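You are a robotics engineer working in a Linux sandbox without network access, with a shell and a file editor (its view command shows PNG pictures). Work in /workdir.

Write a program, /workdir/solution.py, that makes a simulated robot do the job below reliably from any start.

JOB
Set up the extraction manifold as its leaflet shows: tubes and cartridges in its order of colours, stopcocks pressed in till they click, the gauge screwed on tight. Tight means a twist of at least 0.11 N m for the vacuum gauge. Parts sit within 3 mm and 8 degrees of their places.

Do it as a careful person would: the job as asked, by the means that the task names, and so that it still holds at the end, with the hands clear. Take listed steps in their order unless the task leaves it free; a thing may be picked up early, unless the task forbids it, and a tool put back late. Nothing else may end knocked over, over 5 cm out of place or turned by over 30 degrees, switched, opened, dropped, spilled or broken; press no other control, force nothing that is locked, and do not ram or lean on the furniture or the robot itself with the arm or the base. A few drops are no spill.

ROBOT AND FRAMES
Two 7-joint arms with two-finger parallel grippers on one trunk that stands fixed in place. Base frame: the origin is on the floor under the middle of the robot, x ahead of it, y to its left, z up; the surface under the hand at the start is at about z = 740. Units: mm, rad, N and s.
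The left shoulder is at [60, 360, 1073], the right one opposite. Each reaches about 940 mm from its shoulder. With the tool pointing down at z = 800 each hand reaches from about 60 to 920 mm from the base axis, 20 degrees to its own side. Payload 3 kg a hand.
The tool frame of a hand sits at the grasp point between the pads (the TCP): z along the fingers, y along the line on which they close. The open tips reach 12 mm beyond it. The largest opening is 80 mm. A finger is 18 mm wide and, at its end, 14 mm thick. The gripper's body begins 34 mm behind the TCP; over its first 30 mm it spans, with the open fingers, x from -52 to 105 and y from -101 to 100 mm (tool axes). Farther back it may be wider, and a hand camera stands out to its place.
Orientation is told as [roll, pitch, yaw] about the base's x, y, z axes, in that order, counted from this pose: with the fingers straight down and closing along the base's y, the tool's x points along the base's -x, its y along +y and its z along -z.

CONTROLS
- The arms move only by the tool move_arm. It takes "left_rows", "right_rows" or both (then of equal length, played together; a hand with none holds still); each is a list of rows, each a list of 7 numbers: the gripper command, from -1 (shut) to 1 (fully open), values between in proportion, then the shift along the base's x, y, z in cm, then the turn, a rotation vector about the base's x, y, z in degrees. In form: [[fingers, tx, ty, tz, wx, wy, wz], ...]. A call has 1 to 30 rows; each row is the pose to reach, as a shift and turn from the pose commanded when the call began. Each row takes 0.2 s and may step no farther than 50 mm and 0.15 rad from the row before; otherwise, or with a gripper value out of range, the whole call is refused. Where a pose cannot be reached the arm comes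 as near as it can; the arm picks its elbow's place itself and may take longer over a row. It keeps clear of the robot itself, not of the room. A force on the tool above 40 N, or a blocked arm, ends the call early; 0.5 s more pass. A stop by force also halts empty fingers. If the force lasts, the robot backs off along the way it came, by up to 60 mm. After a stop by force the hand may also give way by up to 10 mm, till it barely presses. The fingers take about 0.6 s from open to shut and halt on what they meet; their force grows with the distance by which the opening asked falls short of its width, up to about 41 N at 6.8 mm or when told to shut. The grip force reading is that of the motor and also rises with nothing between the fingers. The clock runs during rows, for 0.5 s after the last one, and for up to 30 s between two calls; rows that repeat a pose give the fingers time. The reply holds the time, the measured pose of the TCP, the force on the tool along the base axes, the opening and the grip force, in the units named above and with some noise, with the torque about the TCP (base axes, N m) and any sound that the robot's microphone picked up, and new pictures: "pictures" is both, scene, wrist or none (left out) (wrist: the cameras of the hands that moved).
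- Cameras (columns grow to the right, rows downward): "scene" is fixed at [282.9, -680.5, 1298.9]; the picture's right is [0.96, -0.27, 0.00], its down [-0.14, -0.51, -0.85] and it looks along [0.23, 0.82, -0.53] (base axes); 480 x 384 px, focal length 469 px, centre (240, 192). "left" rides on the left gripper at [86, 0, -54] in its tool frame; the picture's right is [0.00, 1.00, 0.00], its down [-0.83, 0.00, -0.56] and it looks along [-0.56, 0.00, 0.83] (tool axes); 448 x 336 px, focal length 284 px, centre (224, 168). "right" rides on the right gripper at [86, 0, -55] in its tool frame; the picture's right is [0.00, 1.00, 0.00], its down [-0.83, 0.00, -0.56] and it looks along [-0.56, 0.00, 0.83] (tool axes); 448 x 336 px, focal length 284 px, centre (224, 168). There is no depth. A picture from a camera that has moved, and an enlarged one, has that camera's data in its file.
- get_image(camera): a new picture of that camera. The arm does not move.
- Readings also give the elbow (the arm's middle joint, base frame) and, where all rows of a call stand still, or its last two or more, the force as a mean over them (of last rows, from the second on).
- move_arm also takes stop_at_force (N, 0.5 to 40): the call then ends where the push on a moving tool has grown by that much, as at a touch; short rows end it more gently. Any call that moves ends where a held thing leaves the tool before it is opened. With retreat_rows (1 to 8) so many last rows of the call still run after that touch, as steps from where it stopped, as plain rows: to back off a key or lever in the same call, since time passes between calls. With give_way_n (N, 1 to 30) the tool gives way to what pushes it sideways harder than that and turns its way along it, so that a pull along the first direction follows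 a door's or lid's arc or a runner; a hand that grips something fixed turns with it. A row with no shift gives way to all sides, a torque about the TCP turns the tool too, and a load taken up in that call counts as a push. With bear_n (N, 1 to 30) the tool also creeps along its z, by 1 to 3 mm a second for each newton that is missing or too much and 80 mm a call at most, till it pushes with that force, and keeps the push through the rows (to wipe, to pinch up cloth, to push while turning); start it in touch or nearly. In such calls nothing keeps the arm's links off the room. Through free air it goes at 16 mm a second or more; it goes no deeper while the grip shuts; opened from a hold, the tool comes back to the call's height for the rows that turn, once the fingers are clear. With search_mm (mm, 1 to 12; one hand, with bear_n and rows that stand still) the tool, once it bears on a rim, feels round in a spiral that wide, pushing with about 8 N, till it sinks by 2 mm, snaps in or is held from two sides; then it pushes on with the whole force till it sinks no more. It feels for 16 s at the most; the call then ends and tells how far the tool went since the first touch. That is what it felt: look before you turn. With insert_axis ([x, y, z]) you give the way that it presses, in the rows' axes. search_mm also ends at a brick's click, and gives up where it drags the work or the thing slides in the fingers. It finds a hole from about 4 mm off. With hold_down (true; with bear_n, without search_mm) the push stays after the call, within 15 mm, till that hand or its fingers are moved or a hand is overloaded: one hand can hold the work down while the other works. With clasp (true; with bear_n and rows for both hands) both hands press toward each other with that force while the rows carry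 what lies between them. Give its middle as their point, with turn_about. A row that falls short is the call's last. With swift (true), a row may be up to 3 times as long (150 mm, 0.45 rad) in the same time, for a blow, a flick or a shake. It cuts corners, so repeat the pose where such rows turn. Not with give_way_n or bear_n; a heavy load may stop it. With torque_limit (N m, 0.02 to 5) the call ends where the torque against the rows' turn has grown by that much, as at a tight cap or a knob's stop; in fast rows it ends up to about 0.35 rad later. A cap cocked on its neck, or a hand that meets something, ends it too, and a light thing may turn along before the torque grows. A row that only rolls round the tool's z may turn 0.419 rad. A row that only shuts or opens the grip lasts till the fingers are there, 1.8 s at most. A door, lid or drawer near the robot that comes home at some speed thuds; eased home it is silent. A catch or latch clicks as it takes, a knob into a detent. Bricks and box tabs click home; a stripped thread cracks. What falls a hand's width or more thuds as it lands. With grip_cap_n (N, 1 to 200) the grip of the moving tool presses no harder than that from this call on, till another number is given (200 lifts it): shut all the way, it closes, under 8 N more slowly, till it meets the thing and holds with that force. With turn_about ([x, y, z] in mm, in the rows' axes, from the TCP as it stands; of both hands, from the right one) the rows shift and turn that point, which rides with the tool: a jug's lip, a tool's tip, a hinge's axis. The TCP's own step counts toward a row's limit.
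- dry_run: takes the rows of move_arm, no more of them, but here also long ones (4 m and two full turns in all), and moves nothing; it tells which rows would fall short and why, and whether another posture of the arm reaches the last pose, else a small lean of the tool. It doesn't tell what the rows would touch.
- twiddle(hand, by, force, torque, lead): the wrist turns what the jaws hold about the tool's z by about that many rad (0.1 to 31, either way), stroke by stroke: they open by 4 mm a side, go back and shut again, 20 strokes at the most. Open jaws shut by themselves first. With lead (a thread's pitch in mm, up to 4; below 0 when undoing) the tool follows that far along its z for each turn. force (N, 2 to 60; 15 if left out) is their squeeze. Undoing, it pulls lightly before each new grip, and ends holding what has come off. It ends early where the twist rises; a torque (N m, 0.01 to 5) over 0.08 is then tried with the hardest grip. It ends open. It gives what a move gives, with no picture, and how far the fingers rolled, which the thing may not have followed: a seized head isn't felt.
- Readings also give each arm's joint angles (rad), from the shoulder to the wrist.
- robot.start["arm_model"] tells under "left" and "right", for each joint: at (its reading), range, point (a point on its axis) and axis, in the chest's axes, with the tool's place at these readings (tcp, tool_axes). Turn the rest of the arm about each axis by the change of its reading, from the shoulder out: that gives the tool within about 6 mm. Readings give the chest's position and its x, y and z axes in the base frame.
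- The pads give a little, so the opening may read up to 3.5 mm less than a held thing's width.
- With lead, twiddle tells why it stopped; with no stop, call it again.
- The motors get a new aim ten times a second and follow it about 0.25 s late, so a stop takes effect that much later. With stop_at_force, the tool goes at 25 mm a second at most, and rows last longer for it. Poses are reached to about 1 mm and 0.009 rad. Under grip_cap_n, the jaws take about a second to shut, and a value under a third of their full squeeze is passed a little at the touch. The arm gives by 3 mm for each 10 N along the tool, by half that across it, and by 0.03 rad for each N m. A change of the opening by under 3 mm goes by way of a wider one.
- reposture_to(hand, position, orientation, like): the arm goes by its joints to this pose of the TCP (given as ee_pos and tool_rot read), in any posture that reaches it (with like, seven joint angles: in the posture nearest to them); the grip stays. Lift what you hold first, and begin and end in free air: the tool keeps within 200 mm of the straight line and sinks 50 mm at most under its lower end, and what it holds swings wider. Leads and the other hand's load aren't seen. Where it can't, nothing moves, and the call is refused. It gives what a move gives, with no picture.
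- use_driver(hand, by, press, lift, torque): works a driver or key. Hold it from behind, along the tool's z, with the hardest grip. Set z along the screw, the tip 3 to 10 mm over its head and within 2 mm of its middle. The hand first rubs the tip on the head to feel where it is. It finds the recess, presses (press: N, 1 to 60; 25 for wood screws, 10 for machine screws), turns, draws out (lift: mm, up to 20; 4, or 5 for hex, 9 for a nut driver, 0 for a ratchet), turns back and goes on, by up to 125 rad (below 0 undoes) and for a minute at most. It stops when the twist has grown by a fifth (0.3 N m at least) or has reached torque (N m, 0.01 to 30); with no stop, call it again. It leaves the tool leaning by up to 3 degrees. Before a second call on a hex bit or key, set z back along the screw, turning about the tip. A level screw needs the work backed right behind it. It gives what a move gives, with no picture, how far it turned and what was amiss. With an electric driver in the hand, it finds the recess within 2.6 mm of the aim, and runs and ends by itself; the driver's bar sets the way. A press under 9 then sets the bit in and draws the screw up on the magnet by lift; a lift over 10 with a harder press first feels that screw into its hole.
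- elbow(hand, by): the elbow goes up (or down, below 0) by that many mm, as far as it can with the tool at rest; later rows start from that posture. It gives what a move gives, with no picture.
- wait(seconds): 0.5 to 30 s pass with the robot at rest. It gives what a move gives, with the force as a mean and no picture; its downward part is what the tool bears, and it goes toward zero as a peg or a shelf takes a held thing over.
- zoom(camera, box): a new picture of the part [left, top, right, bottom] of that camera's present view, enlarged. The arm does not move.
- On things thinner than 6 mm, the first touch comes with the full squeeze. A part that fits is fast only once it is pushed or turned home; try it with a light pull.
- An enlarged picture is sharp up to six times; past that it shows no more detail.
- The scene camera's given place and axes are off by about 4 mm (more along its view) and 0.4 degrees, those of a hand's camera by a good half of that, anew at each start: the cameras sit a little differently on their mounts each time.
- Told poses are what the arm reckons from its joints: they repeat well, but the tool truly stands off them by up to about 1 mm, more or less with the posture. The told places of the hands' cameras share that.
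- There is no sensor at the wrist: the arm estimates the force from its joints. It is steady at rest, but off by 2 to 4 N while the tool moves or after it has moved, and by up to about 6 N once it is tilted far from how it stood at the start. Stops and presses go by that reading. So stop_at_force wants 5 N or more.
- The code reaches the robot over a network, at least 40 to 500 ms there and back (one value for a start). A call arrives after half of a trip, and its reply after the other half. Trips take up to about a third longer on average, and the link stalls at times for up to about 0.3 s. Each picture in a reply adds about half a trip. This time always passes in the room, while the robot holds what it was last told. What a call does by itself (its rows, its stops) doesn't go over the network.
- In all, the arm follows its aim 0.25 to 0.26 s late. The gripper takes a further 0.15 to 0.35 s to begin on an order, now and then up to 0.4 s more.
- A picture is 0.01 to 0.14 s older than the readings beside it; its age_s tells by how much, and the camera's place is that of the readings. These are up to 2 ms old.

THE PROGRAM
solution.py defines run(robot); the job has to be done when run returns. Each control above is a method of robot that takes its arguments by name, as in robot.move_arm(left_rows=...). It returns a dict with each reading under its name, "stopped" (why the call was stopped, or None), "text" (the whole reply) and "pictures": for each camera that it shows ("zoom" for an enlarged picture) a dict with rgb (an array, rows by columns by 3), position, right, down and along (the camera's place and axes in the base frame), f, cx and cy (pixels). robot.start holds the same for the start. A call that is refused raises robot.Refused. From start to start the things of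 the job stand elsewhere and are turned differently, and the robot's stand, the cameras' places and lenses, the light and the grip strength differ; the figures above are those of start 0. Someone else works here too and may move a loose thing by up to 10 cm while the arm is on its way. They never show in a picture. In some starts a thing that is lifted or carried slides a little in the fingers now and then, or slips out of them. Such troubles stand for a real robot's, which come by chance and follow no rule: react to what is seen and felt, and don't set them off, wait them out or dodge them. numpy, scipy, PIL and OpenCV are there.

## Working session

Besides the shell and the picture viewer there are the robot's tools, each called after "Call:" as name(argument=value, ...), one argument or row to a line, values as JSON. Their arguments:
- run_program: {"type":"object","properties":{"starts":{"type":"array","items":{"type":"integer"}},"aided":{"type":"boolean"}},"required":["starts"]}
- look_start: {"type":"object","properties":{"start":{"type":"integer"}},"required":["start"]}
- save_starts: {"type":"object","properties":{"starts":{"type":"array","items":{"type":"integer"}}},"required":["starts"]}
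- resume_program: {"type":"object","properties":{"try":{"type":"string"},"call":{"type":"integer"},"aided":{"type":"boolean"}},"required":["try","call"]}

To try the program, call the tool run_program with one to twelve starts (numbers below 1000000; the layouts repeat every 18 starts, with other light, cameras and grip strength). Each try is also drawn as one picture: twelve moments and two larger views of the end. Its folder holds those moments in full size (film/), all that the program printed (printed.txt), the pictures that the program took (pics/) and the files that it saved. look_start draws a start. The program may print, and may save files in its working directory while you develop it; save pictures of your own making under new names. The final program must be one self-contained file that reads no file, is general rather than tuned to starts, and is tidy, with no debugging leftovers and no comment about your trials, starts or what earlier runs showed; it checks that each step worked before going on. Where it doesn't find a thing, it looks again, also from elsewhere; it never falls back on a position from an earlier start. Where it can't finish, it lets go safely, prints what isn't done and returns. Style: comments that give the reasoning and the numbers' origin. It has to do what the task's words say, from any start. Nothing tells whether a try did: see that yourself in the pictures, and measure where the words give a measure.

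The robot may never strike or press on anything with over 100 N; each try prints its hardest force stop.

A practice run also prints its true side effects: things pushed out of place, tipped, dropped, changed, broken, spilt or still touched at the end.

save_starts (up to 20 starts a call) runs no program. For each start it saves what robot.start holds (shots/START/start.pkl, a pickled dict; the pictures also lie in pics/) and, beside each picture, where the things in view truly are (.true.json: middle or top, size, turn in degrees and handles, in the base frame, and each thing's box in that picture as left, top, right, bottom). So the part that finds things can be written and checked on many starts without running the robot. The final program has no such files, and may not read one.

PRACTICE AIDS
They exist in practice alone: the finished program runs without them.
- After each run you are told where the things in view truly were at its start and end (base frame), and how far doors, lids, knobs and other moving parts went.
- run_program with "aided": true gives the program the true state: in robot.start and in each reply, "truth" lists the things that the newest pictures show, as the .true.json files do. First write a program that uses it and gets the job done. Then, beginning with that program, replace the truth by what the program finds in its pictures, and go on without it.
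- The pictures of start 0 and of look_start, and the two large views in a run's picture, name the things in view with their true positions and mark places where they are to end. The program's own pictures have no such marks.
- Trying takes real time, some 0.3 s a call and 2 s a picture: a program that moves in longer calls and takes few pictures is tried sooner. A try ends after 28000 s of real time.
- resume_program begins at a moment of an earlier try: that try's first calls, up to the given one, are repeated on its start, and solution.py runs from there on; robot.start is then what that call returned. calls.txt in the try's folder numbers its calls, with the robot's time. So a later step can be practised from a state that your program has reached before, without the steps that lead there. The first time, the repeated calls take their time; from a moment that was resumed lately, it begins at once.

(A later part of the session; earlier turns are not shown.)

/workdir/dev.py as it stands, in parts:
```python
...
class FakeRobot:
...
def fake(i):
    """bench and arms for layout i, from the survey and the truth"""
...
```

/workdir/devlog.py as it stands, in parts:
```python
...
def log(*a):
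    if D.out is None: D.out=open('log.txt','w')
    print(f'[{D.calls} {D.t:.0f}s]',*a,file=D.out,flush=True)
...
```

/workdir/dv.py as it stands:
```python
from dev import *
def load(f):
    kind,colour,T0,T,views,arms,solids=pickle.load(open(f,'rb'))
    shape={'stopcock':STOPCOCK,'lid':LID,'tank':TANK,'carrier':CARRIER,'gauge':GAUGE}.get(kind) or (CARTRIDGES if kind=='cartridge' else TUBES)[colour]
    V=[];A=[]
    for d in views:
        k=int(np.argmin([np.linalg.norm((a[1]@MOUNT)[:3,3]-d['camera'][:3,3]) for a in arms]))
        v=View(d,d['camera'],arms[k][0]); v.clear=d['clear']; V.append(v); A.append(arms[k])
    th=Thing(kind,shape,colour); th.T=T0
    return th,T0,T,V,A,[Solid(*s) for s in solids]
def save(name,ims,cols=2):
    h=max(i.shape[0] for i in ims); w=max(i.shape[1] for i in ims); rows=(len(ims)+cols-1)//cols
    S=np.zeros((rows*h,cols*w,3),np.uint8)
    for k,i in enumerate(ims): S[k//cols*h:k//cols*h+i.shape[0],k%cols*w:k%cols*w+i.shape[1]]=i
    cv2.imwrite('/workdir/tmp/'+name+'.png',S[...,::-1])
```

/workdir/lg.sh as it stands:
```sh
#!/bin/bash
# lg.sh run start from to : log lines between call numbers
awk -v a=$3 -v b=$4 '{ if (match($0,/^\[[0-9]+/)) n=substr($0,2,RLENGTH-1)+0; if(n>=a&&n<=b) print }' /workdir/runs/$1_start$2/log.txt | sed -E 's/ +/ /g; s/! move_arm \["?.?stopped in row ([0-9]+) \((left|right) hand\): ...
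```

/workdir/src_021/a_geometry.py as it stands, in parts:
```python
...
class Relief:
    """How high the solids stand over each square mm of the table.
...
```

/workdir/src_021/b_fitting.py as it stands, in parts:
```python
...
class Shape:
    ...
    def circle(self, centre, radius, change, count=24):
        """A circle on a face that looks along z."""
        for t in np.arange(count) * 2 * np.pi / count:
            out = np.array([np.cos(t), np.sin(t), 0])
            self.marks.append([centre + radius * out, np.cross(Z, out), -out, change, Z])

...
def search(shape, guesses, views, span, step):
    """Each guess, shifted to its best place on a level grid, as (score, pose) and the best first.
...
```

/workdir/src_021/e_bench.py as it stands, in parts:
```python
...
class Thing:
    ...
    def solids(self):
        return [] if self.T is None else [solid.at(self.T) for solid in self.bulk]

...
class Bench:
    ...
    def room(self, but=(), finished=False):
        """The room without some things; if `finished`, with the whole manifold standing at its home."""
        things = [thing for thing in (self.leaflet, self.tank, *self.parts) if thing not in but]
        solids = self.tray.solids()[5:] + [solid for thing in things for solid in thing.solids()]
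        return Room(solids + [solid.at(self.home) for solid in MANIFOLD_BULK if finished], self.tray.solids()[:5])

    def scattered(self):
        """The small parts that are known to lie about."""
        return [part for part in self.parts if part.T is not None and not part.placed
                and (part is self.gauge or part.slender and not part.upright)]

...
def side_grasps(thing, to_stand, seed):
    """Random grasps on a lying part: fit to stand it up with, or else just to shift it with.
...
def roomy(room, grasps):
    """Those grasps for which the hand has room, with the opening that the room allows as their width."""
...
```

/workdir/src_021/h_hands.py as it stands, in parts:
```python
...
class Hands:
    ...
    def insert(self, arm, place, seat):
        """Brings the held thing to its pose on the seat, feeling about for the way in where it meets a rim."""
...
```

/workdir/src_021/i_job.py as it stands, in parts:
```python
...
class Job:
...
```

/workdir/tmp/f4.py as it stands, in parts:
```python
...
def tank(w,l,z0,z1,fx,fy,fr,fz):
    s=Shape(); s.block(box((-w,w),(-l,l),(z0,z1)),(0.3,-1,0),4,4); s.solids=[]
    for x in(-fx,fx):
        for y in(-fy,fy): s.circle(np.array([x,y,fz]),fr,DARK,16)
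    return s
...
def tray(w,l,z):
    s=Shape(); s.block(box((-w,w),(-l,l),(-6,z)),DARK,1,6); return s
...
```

View /workdir/tmp/a1.png

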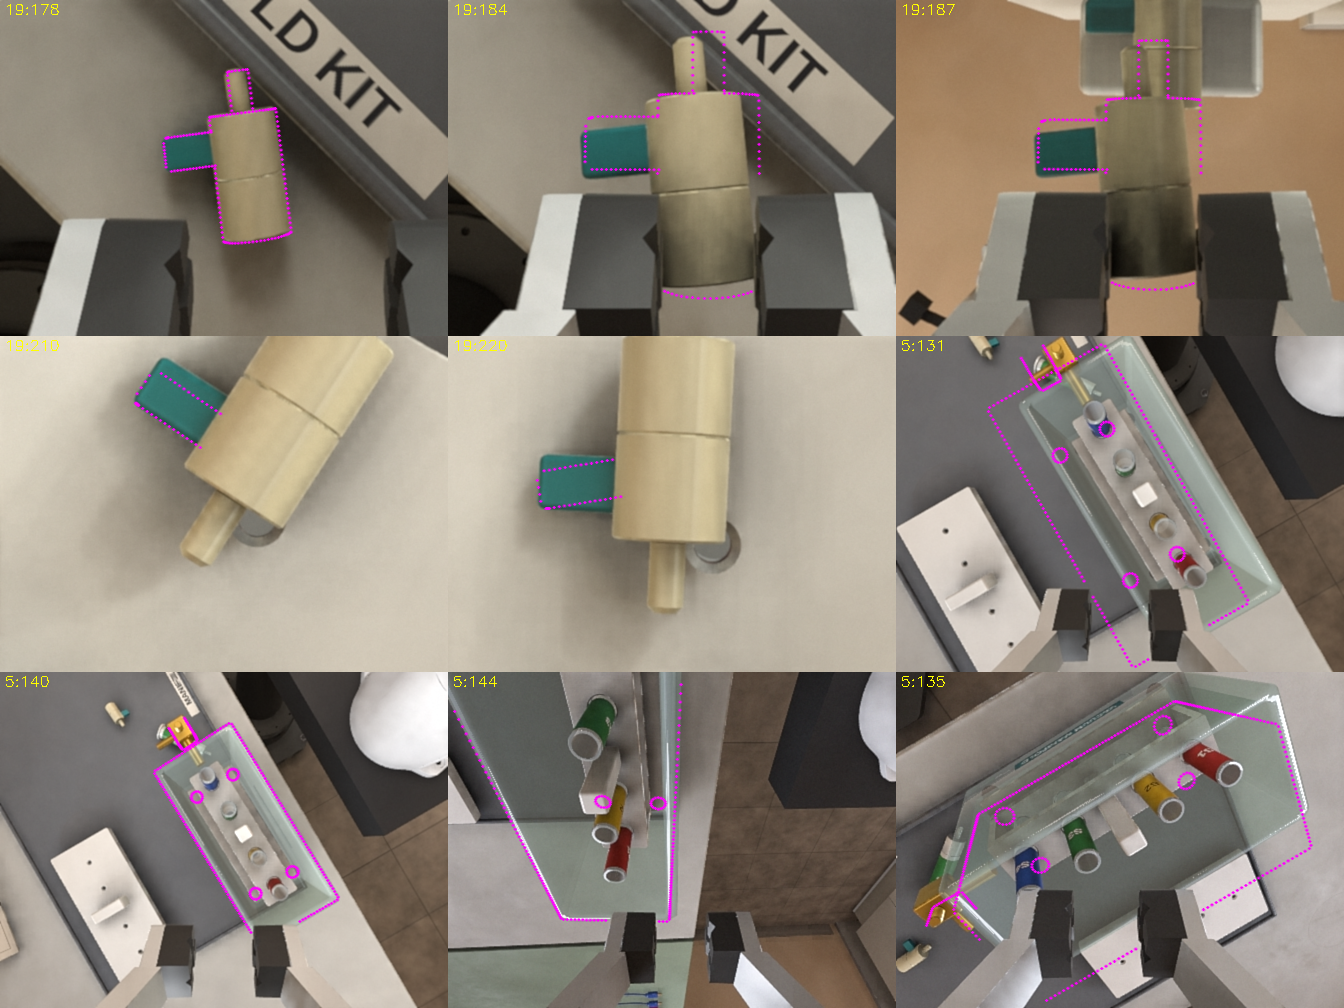

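```bash
cd /workdir; ./lg.sh 021 21 1 500 200 | grep -v '^ ' | grep -n -E "STEP|TROUBLE|SHIFT|PRESS|heard|swing|lid|stopped" | cut -c1-200 | tail -42; ./lg.sh 021 21 385 410 | grep -v '^ ' | head -14
```

```text
73:[137 286s] measure lid [0.9] moved [0.9 0.3 0.5] [0. -0. 0.] at [501. 58. 893.] tilt 0 ERR [0.3 0.3 0.4] ttilt 0 dyaw 0.1
74:[137 286s] STEP press_stopcock 29.0 state136 cpu 52 pics 41
79:[146 306s] grip stopcock [0.5, 0.5] slid [0.2 -0. 0.] [2. -1. 1.] at [407. -270. 796.] tilt 89 ERR [0.4 0.4 0.5] ttilt 90 
80:[149 316s] grip stopcock [0.41, 0.42] slid [-1.4 -0.2 1.1] [1. -0. 1.] at [506. -7. 920.] tilt 0 ERR [0.3 1.2 0.5] ttilt 1 
86:[163 339s] grip stopcock [0.55, 0.55] slid [-0.2 0.2 -0.1] [-0. -1. -0.] at [505. -9. 945.] tilt 1 ERR [-0.2 -0.3 0.2] ttilt 1 
87:[166 347s] grip stopcock [0.52, 0.7] slid [-0.2 -0.1 -0.1] [1. -3. -25.] at [496. 86. 920.] tilt 3 ERR [0.4 -0. 0.1] ttilt 1 
88:[168 352s] ! move_arm ['heard: snap']
91:[172 356s] STEP press_stopcock -29.0 state171 cpu 57 pics 48
92:[172 356s] SHIFT stopcock
104:[195 405s] grip stopcock [0.63, 0.63] slid [-1.3 -0.1 -0.7] [2. -1. 2.] at [361. 122. 796.] tilt 89 ERR [0.2 -0.6 -1.2] ttilt 90 
105:[198 412s] grip stopcock [0.36, 0.36] slid [-0.2 -0.1 0.2] [2. -0. 1.] at [505. -8. 921.] tilt 1 ERR [0.3 1.3 -0.5] ttilt 1 
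111:[212 436s] grip stopcock [0.57, 0.57] slid [0.1 -0.1 0.5] [0. -1. -1.] at [505. -9. 944.] tilt 1 ERR [0.4 -0.7 0.] ttilt 1 
112:[215 445s] grip stopcock [0.49, 0.49] slid [-0.1 0. 0.1] [-0. -0. 0.] at [497. 29. 920.] tilt 0 ERR [0.5 0.5 -0.2] ttilt 1 
113:[217 449s] ! move_arm ['heard: snap']
116:[221 454s] STEP press_stopcock 69.0 state220 cpu 71 pics 57
117:[221 454s] SHIFT yellow cartridge
124:[237 506s] SHIFT stopcock
135:[261 559s] grip stopcock [0.61, 0.61] slid [-0.3 -0.1 1.1] [0. 0. 0.] at [394. -354. 791.] tilt 91 ERR [0.3 0.2 0.1] ttilt 90 
136:[265 572s] grip stopcock [0.54, 0.54] slid [-0.7 -0. 0.7] [-0. -1. -0.] at [500. 132. 920.] tilt 1 ERR [-0.9 0.4 -0.2] ttilt 1 
142:[281 608s] grip stopcock [0.6, 0.61] slid [-0.5 -0.1 -0.2] [0. -2. -0.] at [500. 133. 945.] tilt 2 ERR [0.5 -0.2 0.1] ttilt 0 
143:[283 612s] grip stopcock [0.46, 0.47] slid [0.6 0.1 -1.] [-0. 1. 2.] at [497. 128. 921.] tilt 1 ERR [-0.3 0.6 0.8] ttilt 2 
144:[285 616s] ! move_arm ['heard: snap']
147:[289 621s] STEP press_stopcock -69.0 state288 cpu 105 pics 68
148:[289 621s] SHIFT blue cartridge
155:[304 682s] SHIFT stopcock
166:[327 738s] grip stopcock [0.51, 0.52] slid [-0.2 -0.1 0.5] [3. -0. 2.] at [493. -360. 791.] tilt 90 ERR [0.3 0. -0.1] ttilt 90 
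167:[330 747s] grip stopcock [0.34, 0.33] slid [-0.3 -0.1 0.3] [1. -0. 0.] at [507. -9. 920.] tilt 0 ERR [0.2 1. 0.4] ttilt 1 
173:[344 772s] grip stopcock [0.47, 0.49] slid [-0.2 -0. -0.3] [-0. -1. 0.] at [505. -11. 946.] tilt 2 ERR [0. 0.3 -0.2] ttilt 0 
174:[347 780s] grip stopcock [0.43, 0.3] slid [-0.3 0. 0.1] [0. -0. -1.] at [497. -11. 920.] tilt 0 ERR [-0. -0.5 -0.1] ttilt 1 
177:[351 785s] grip stopcock [0.41, 0.27] slid [-0.1 0. 0.1] [0. 0. 0.] at [496. -10. 911.] tilt 0 ERR [0.1 -0.3 0.1] ttilt 2 
178:[353 790s] ! move_arm ['heard: snap']
181:[357 794s] STEP plug_cartridge yellow 29.0 state356 cpu 156 pics 80
186:[367 818s] grip yellow cartridge [0.81, 0.9] slid [2.9 0.1 -2.4] [-0. -2. 0.] at [367. -52. 803.] tilt 86 ERR [0.7 0. 1.9] ttilt 88 
187:[370 825s] grip yellow cartridge [0.76, 0.76, 0.32] slid [-0.3 0.1 0.3] [0. -1. -0.] at [501. 86. 966.] tilt 1 ERR [1.9 0.3 -0.4] ttilt 1 socket [0.1 1.3 0.1] at [496. 87. 899.] tilt 0 ERR [0.1 0.
190:[376 834s] STEP plug_cartridge green -29.0 state375 cpu 162 pics 84
192:[380 856s] TROUBLE the left hand cannot get where it should
194:[386 885s] TROUBLE the left hand cannot get where it should
196:[390 900s] swing left
197:[391 904s] ! reposture_to ['heard: pop, thud']
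198:[391 904s] TROUBLE the left hand cannot get where it should
200:[397 932s] TROUBLE the left hand cannot get where it should
202:[403 961s] TROUBLE the left hand cannot get where it should
[386 885s] TROUBLE the left hand cannot get where it should
[387 886s] PICK green cartridge
[390 900s] swing left
[391 904s] ! reposture_to ['heard: pop, thud']
[391 904s] TROUBLE the left hand cannot get where it should
[392 905s] PICK green cartridge
[397 932s] TROUBLE the left hand cannot get where it should
[398 934s] PICK green cartridge
[403 961s] TROUBLE the left hand cannot get where it should
[404 962s] Traceback (most recent call last):
it went wrong 5 times over
```

View /workdir/runs/021_start21/film.png

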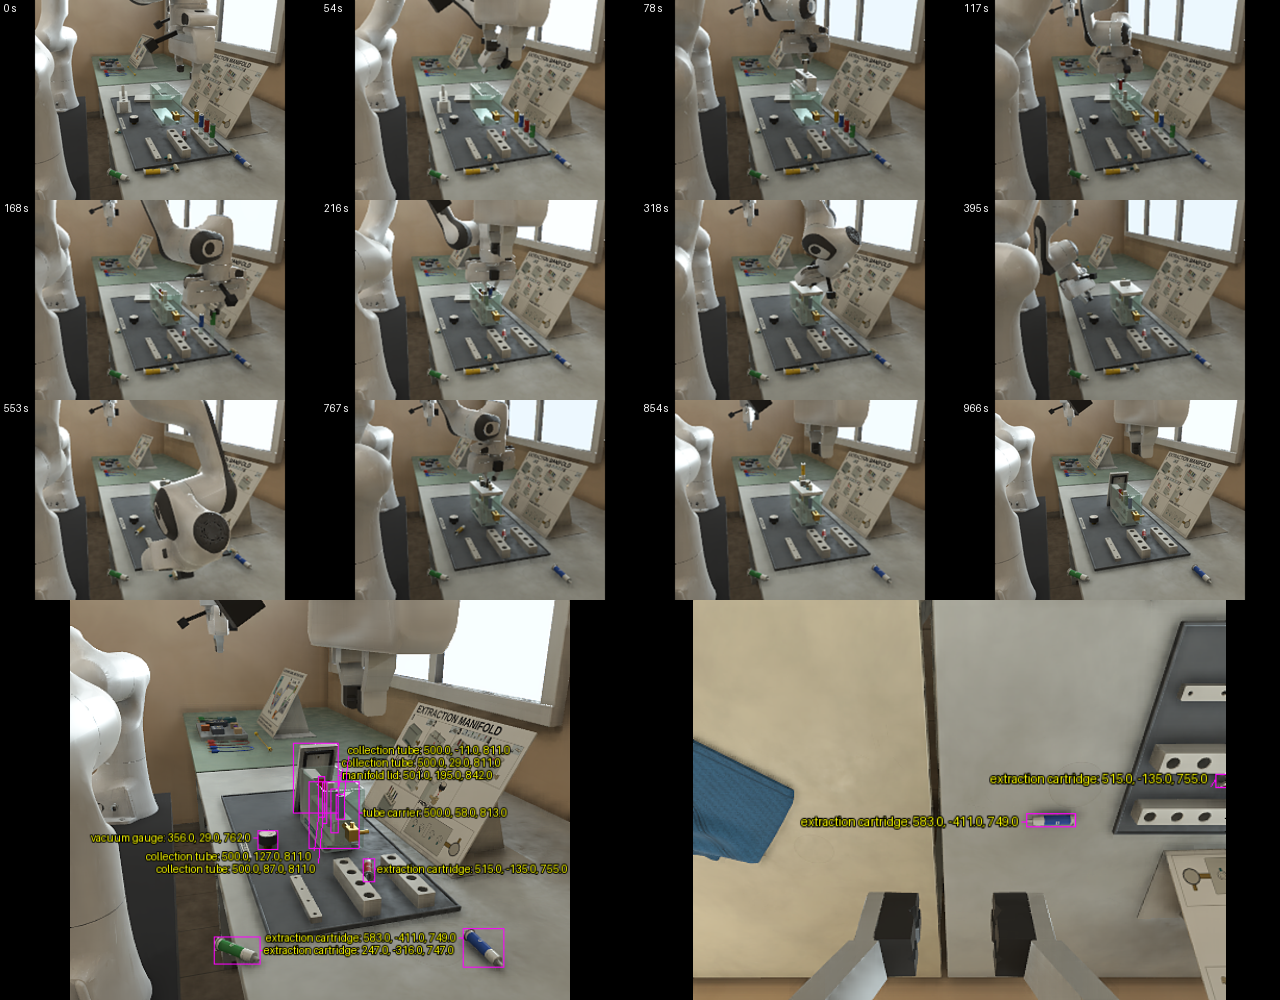

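```bash
cd /workdir; ./lg.sh 021 22 380 420 | grep -v '^ ' | head -24; echo; ./lg.sh 021 22 1 380 | grep -B5 -A6 "left the tool" | cut -c1-200;  echo; ./lg.sh 021 34 1 540 190| grep -v '^ ' | grep -B4 -A1 -E "TROUBLE the (right|fingers|red)" | cut -c1-200
```

```text
[382 975s] locate green cartridge [0.64, 0.45, 0.54, 0.62, 0.63, 0.29] True p [658. -161. 757.] at [663. -173. 758.] tilt 94 ERR [0.6 -0.6 0.6] ttilt 92
[382 975s] grasp green cartridge right cost 8.2 toolz [0.01 -0.3 -0.95] w 18 axis [-0.97 -0. -0.23] at [45.7 0. 21.5]
[387 989s] holds right p[661.9 -150.9 810.9] z[0.01 -0.29 -0.96] F[1.0, -0.5, -1.8] gap 13.7 gf 44.0
[388 989s] grip green cartridge [0.85, 0.85] slid [0.6 0.1 -0.5] [-0. -0. 1.] at [662. -173. 802.] tilt 93 ERR [0.3 -1.5 0.5] ttilt 92 
[390 996s] grip green cartridge [0.69, 0.69, 0.35] slid [-0.2 -0.2 0.3] [0. -0. -0.] at [652. 128. 967.] tilt 1 ERR [-0.4 -0.1 -0.4] ttilt 1 socket [-1.9 -0.5 -1.7] at [644. 127. 898.] tilt 0 ERR [-1.9 -1.2 -1.3] ttilt 0
[392 1002s] lower green cartridge off [0.8 0.1 3.6] right p[651.9 117.2 965.3] z[-0.22 0.94 -0.25] F[-1.2, -1.1, 9.4] gap 13.7 gf 44.1
[396 1007s] measure green cartridge [0.76] moved [-0.9 -0.1 -1.2] [1. 0. -0.] at [650. 127. 943.] tilt 1 ERR [0.3 -1.5 -0.9] ttilt 0
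[396 1007s] STEP plug_cartridge red 69.0 state395 cpu 161 pics 91
[396 1007s] SHIFT red cartridge
[396 1007s] PICK red cartridge
[398 1033s] locate red cartridge [0.66, 0.29] True p [674. -90. 755.] at [677. -102. 755.] tilt 89 ERR [0. -0.7 0.4] ttilt 88
[398 1033s] grasp red cartridge right cost 8.4 toolz [0. 0.01 -1.] w 49 axis [-1. -0. -0.] at [4.5 0. 6.7]
[405 1053s] locate red cartridge [0.3, 0.3] True p [678. -91. 756.] at [684. -67. 755.] tilt 87 ERR [-0.3 8.7 -0.4] ttilt 88
[405 1053s] TROUBLE the fingers missed the red cartridge
[406 1056s] SHIFT red cartridge
[406 1056s] PICK red cartridge
[406 1056s] TROUBLE no hand has room to take the red cartridge
[407 1070s] SHIFT red cartridge
[407 1070s] PICK red cartridge
[407 1070s] TROUBLE no hand has room to take the red cartridge
[408 1086s] SHIFT red cartridge
[408 1086s] PICK red cartridge
[408 1086s] TROUBLE no hand has room to take the red cartridge
[409 1104s] SHIFT red cartridge

[236 580s] PICK stopcock
[240 596s] locate stopcock [0.39, 0.18] True p [489. -262. 748.] at [484. -258. 746.] tilt 90 ERR [-0.1 0.2 -0.2] ttilt 90
[240 596s] grasp stopcock right cost 3.1 toolz [-0.06 0.64 -0.77] w 24 axis [-0.77 -0. -0.64] at [9.8 0. 20.7]
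[245 608s] holds right p[489.6 -270.4 801.2] z[-0.06 0.64 -0.77] F[-1.0, 0.0, -1.2] gap 13.0 gf 0.0
[246 608s] grip stopcock [0.01, 0.0] slid [0. 0. 0.] [0. 0. 0.] at [484. -258. 790.] tilt 90 ERR [-4.4 -30.9 44.4] ttilt 90 
[247 610s] ! move_arm ['stopped in row 1 (right hand): the held thing left the tool']
[247 610s] TROUBLE the stopcock slipped out of the fingers
[251 615s] locate stopcock [0.45, 0.2] True p [481. -224. 752.] at [487. -226. 746.] tilt 90 ERR [-0.6 1. -0.4] ttilt 90
[251 615s] PICK stopcock
[253 628s] locate stopcock [0.42, 0.18] True p [491. -231. 747.] at [488. -227. 746.] tilt 90 ERR [0. -0.2 -0.3] ttilt 90
[253 628s] grasp stopcock right cost 3.6 toolz [0.14 0.66 -0.74] w 24 axis [-0.74 0. -0.68] at [9.6 0. 21.8]
[258 640s] holds right p[489.6 -241.8 802.] z[0.14 0.66 -0.73] F[-0.4, 0.6, -1.6] gap 12.5 gf 44.2

[124 252s] grasp tank right cost 4.7 toolz [-0. -0.14 -0.99] w 18 axis [0.14 -0. -0.99] at [-16.4 -40.5 116.9]
[129 260s] holds right p[457.6 9.3 886.9] z[-0.02 -0.14 -0.99] F[-1.7, 0.9, -21.2] gap 8.1 gf 38.3
[131 265s] lower tank off [0.9 0.4 6.6] right p[390.2 196.2 864.2] z[0.08 -0.15 -0.99] F[-2.8, 2.3, -7.7] gap 8.7 gf 37.8
[136 274s] measure tank [0.25] moved [0. 0. 0.] [0. 0. 0.] at [431. 165. 812.] tilt 0 ERR [-4.4 -0.7 -0.] ttilt 0 dyaw -0.1
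[141 293s] TROUBLE the right hand cannot get where it should
[142 295s] PICK tank
--
[281 573s] locate stopcock [0.41, 0.41, 0.41, 0.41, 0.41, 0.18] True p [344. -363. 748.] at [350. -360. 749.] tilt 90 ERR [0.4 -0.2 0.3] ttilt 90
[281 573s] grasp stopcock left cost 7.7 toolz [-0.03 -0.13 -0.99] w 45 axis [-0.99 -0. 0.13] at [12.4 0. 6.2]
[284 581s] touch 7
[289 592s] locate stopcock [0.42, 0.44, 0.45, 0.44, 0.46, 0.21, 0.21, 0.2, 0.2, 0.2] True p [346. -365. 748.] at [351. -358. 746.] tilt 98 ERR [1. 1.9 -2.5] ttilt 90
[289 592s] TROUBLE the fingers met something on their way down to the stopcock
[290 595s] SHIFT stopcock
--
[292 609s] locate stopcock [0.37, 0.19] True p [500. -360. 746.] at [500. -368. 745.] tilt 90 ERR [0.1 -0.9 -0.7] ttilt 90
[292 609s] grasp stopcock right cost 5.8 toolz [0.03 0.4 -0.92] w 45 axis [0.92 -0. 0.4] at [-12.6 0. 4.6]
[295 617s] touch 7
[298 620s] locate stopcock [0.43, 0.15] True p [503. -362. 747.] at [501. -367. 746.] tilt 89 ERR [1. -0.3 0.] ttilt 90
[298 620s] TROUBLE the fingers met something on their way down to the stopcock
[299 623s] SHIFT stopcock
--
[351 751s] locate stopcock [0.31, 0.19] True p [347. -363. 747.] at [350. -361. 747.] tilt 91 ERR [-0.1 -0.7 -2.3] ttilt 90
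[351 751s] grasp stopcock left cost 8.0 toolz [-0.04 -0.18 -0.98] w 45 axis [-0.98 -0. 0.19] at [9.5 -0. 6.5]
[354 760s] touch 6
[359 772s] locate stopcock [0.39, 0.44, 0.43, 0.44, 0.43, 0.2, 0.2, 0.21, 0.2, 0.21] True p [346. -366. 747.] at [351. -358. 746.] tilt 81 ERR [0.6 1.6 -2.5] ttilt 90
[359 772s] TROUBLE the fingers met something on their way down to the stopcock
[360 774s] SHIFT stopcock
--
[513 1254s] locate red cartridge [0.77, 0.39] True p [580. -527. 749.] at [583. -516. 749.] tilt 90 ERR [0.1 0.5 0.] ttilt 88
[513 1254s] grasp red cartridge right cost 2.6 toolz [0.05 0.47 -0.88] w 26 axis [-0.88 -0. -0.47] at [27.8 0. 25.7]
[518 1270s] holds right p[581.8 -525.4 803.9] z[0.06 0.47 -0.88] F[-4.4, 1.2, -0.2] gap 13.8 gf 38.0
[519 1278s] ! move_arm ['stopped in row 23 (right hand): the held thing left the tool']
[519 1278s] TROUBLE the red cartridge slipped out of the fingers
[523 1284s] locate red cartridge [0.74, 0.35] True p [588. -501. 752.] at [589. -501. 748.] tilt 86 ERR [-0.1 2.3 -0.7] ttilt 88
```

```bash
cd /workdir; grep -h -c thud runs/02[01]*/log.txt | tr '\n' ' '; echo; python - <<'E'
import re,glob,numpy as np
rows=[]
for lg in sorted(glob.glob('/workdir/runs/02[01]_start*/log.txt')):
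    L=open(lg).read().split('\n')
    for i,l in enumerate(L):
        m=re.search(r'grasp (.*?(stopcock|cartridge)) (\w+) cost (\S+) toolz \[(.*?)\] w (\d+) axis \[(.*?)\] at \[(.*?)\]',l) or re.search(r'grasp ((stopcock)) (\w+) cost (\S+) toolz \[(.*?)\] w (\d+) axis \[(.*?)\] at \[(.*?)\]',l)
        if not m: continue
        ax=np.array(m[7].split(),float); at=np.array(m[8].split(),float)
        if abs(ax[2])>.98: continue
        station=(np.array([0,0,3.35])-at)@ax
        nxt=[x for x in L[i+1:i+5] if 'holds' in x or 'TROUBLE' in x][:1]; g=[x for x in L[i+1:i+4] if ' grip ' in x][:1]
        res=re.search(r'gap (\S+) gf (\d+)',nxt[0]) if nxt else None
        shift='SHIFT' in L[i-3]+L[i-4]
        gg=re.search(r'\[(0.*?)\] slid.*tilt (\d+) ERR (\[.*?\]) ttilt (\d+)',g[0]) if g else None
        rows.append((m[2],shift,int(m[6]),f"{lg[14:17]}/{re.search(r'start(\d+)',lg)[1]} c{m[4]} w{m[6]} st{station:.0f} ln{np.degrees(np.arcsin(abs(ax[2]))):.0f} "+(f'gap{res[1]} gf{res[2]}' if res else 'FAIL')+(f' q{gg[1][-4:]} t{gg[4]}' if gg else '')))
for k in ('stopcock','cartridge'):
  for s in (True,False):
    print(k,'shift' if s else 'stand'); print(' | '.join(r[3] for r in sorted(rows,key=lambda r:r[2]) if r[0]==k and r[1]==s and (s or k=='stopcock')))
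E
```

```text
0 0 1 0 0 0 1 0 0 0 0 0 
stopcock shift
021/25 c7.2 w25 st3 ln7 gap12.7 gf24 | 020/0 c6.2 w26 st19 ln35 gap12.2 gf41 | 021/21 c5.1 w31 st21 ln0 gap13.1 gf33 | 021/21 c3.4 w34 st13 ln11 gap22.8 gf34 | 021/24 c1.7 w34 st12 ln0 gap22.9 gf32 | 021/21 c7.8 w38 st8 ln29 gap12.6 gf33 | 021/22 c4.5 w39 st11 ln30 gap26.4 gf44 | 021/22 c7.1 w41 st17 ln5 gap29.5 gf43 | 021/34 c3.9 w42 st13 ln0 gap30.6 gf38 | 020/0 c2.7 w43 st14 ln25 gap13.0 gf40 | 020/15 c2.2 w43 st12 ln0 gap23.0 gf20 | 020/12 c1.7 w44 st13 ln5 gap22.7 gf41 | 020/2 c1.8 w44 st13 ln5 gap22.7 gf31 | 021/24 c6.0 w44 st22 ln5 gap33.2 gf32 | 021/22 c5.1 w45 st12 ln0 gap32.9 gf44 | 021/24 c6.1 w45 st16 ln31 gap33.5 gf32 | 021/34 c7.7 w45 st12 ln7 FAIL | 021/34 c5.8 w45 st11 ln24 FAIL | 021/34 c5.6 w45 st14 ln26 gap33.3 gf38 | 021/34 c8.0 w45 st9 ln11 FAIL | 021/34 c7.4 w45 st13 ln20 gap26.7 gf37 | 020/2 c3.7 w46 st11 ln25 gap29.3 gf30 | 020/0 c4.9 w48 st13 ln14 gap29.9 gf41 | 020/0 c3.9 w48 st16 ln7 gap13.1 gf40 | 020/12 c6.3 w48 st10 ln25 gap33.1 gf42 | 020/12 c6.0 w50 st12 ln27 gap27.0 gf41
stopcock stand
021/21 c7.3 w17 st18 ln43 gap13.0 gf34 q 0.5 t90 | 021/24 c8.5 w17 st21 ln11 gap13.0 gf32 q0.65 t90 | 020/0 c3.4 w24 st18 ln30 gap12.8 gf41 q0.65 t90 | 020/0 c2.1 w24 st18 ln30 gap12.8 gf40 q0.62 t90 | 020/0 c4.3 w24 st19 ln43 gap12.8 gf40 q0.59 t90 | 020/12 c2.0 w24 st18 ln30 gap12.8 gf41 q0.57 t90 | 020/12 c2.1 w24 st19 ln36 gap12.8 gf42 q0.41 t90 | 020/12 c5.0 w24 st19 ln48 gap12.8 gf42 q0.45 t90 | 020/12 c2.0 w24 st18 ln30 gap12.8 gf41 q0.49 t90 | 020/12 c2.1 w24 st19 ln29 gap12.8 gf41 q0.48 t90 | 020/15 c3.4 w24 st21 ln48 gap12.7 gf21 q0.59 t94 | 020/15 c3.2 w24 st19 ln36 gap13.1 gf21 q0.64 t90 | 020/15 c5.3 w24 st18 ln19 gap13.1 gf20 q0.47 t90 | 020/15 c2.5 w24 st18 ln30 gap13.0 gf20 q0.63 t90 | 020/2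 c2.1 w24 st18 ln30 gap12.9 gf30 q0.59 t90 | 020/2 c4.4 w24 st23 ln19 gap13.2 gf30 q0.65 t89 | 020/2 c5.4 w24 st20 ln13 gap12.3 gf31 q0.63 t90 | 020/2 c4.1 w24 st20 ln46 gap12.5 gf30 q 0.6 t90 | 021/19 c3.0 w24 st19 ln44 gap12.9 gf21 q0.48 t90 | 021/21 c2.4 w24 st19 ln38 gap13.0 gf34 q0.63 t90 | 021/21 c3.7 w24 st19 ln47 gap12.6 gf34 q0.61 t90 | 021/21 c1.9 w24 st19 ln38 gap13.0 gf33 q0.52 t90 | 021/22 c6.0 w24 st20 ln25 gap12.5 gf43 q 0.6 t90 | 021/22 c2.1 w24 st19 ln40 gap12.7 gf44 q0.47 t90 | 021/22 c3.1 w24 st19 ln40 gap13.0 gf0 q 0.0 t90 | 021/22 c3.6 w24 st20 ln43 gap12.5 gf44 q0.52 t91 | 021/22 c2.3 w24 st19 ln38 gap12.7 gf43 q0.58 t90 | 021/24 c1.9 w24 st19 ln40 gap12.7 gf31 q0.52 t90 | 021/24 c4.4 w24 st19 ln47 gap12.7 gf32 q0.59 t91 | 021/24 c2.0 w24 st19 ln40 gap13.0 gf31 q0.52 t90 | 021/25 c2.2 w24 st19 ln40 gap13.0 gf24 q0.61 t90 | 021/25 c5.4 w24 st22 ln10 gap13.0 gf23 q0.71 t90 | 021/25 c4.8 w24 st20 ln37 gap13.0 gf23 q0.48 t94 | 021/25 c2.2 w24 st19 ln40 gap13.0 gf24 q0.51 t90 | 021/34 c2.0 w24 st19 ln38 gap12.9 gf37 q0.58 t90 | 021/34 c4.5 w24 st19 ln45 gap12.9 gf38 q0.64 t89 | 021/34 c3.0 w24 st19 ln28 gap12.9 gf37 q0.71 t90 | 021/19 c6.9 w25 st21 ln41 gap12.3 gf20 q0.24 t77 | 021/34 c7.8 w26 st20 ln3 gap12.9 gf38 q0.61 t90
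cartridge shift
021/21 c3.9 w22 st31 ln7 gap13.7 gf33 | 021/21 c2.4 w25 st33 ln30 gap14.5 gf34 | 020/0 c2.9 w26 st32 ln0 gap13.9 gf41 | 020/0 c3.1 w26 st32 ln0 gap13.7 gf40 | 020/12 c2.3 w26 st32 ln5 gap13.7 gf41 | 020/12 c2.4 w26 st31 ln24 gap13.9 gf42 | 020/2 c2.7 w26 st27 ln24 gap13.9 gf31 | 020/2 c3.0 w26 st23 ln1 gap14.4 gf31 | 021/24 c3.0 w26 st32 ln27 gap13.9 gf32 | 021/24 c2.5 w26 st36 ln25 gap13.9 gf31 | 021/24 c2.5 w26 st28 ln19 gap13.9 gf31 | 021/24 c2.2 w26 st34 ln15 gap13.9 gf32 | 021/25 c1.6 w26 st32 ln0 gap13.9 gf24 | 021/34 c2.3 w26 st28 ln20 gap14.4 gf37 | 021/34 c2.3 w26 st31 ln26 gap13.8 gf38 | 021/34 c2.6 w26 st35 ln28 gap13.8 gf38 | 021/34 c2.3 w26 st37 ln14 gap13.8 gf38 | 020/2 c2.8 w27 st32 ln29 gap13.9 gf31 | 021/24 c2.3 w27 st32 ln20 gap13.9 gf32 | 021/34 c2.4 w27 st33 ln20 gap13.8 gf38 | 021/22 c5.3 w30 st50 ln1 gap13.7 gf44 | 021/22 c8.4 w49 st4 ln0 FAIL | 021/34 c4.7 w56 st39 ln0 gap13.8 gf38 | 020/0 c11.8 w79 st29 ln24 gap75.4 gf40 | 020/0 c5.3 w80 st35 ln0 gap66.4 gf41
cartridge stand
```

```bash
cd /workdir; cat > tmp/map.py <<'E'
import sys; sys.path.insert(0,'/workdir')
from dev import *
ims=[]
for i in range(18):
    b,A,s=fake(i); job=Job(FakeRobot(s['start']))
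    for x in (job,job.mover,job.eyes,job.hands): x.bench=b
    b.home=b.tank.T
    K=b.tray.T[:3,3]; R=Relief(b.room().solids+b.tray.solids()[:5],740)
    x0,y0=(K[:2]+(-290,-480)-Relief.CORNER).astype(int); H=R.heights[x0:x0+470,y0:y0+800]
    im=np.repeat(np.clip(250-np.sqrt(np.maximum(H-740,0))*14,40,255).astype(np.uint8)[::-1,::-1,None],3,2).copy()
    loose=[b.lid,b.carrier,*b.scattered()]; now=b.room(loose+b.tubes); bare=b.room(loose+b.tubes+[b.tank])
    for p in b.scattered():
        if p is b.gauge: continue
        def best(room):
            g=roomy(room,side_grasps(p,False,0)); return g.costs[0] if len(g) else 99
        c=best(now); c2=best(bare) if c>5 else c
        q=p.middle-K; u=(int(800-q[1]-480),int(470-q[0]-290))
        if c>5: cv2.putText(im,f'{c:.0f}/{c2:.0f}',(u[0]+12,u[1]-12),0,.9,(255,0,0),2); cv2.circle(im,u,5,(255,0,0),-1)
    cv2.putText(im,f'{i} {K[0]:.0f},{K[1]:.0f}',(5,460),0,1,(0,0,255),2); ims.append(cv2.resize(im,None,fx=.6,fy=.6,interpolation=cv2.INTER_AREA))
from dv import save; save('a1',ims,4)
E
python tmp/map.py
```

```text
(no output)
```

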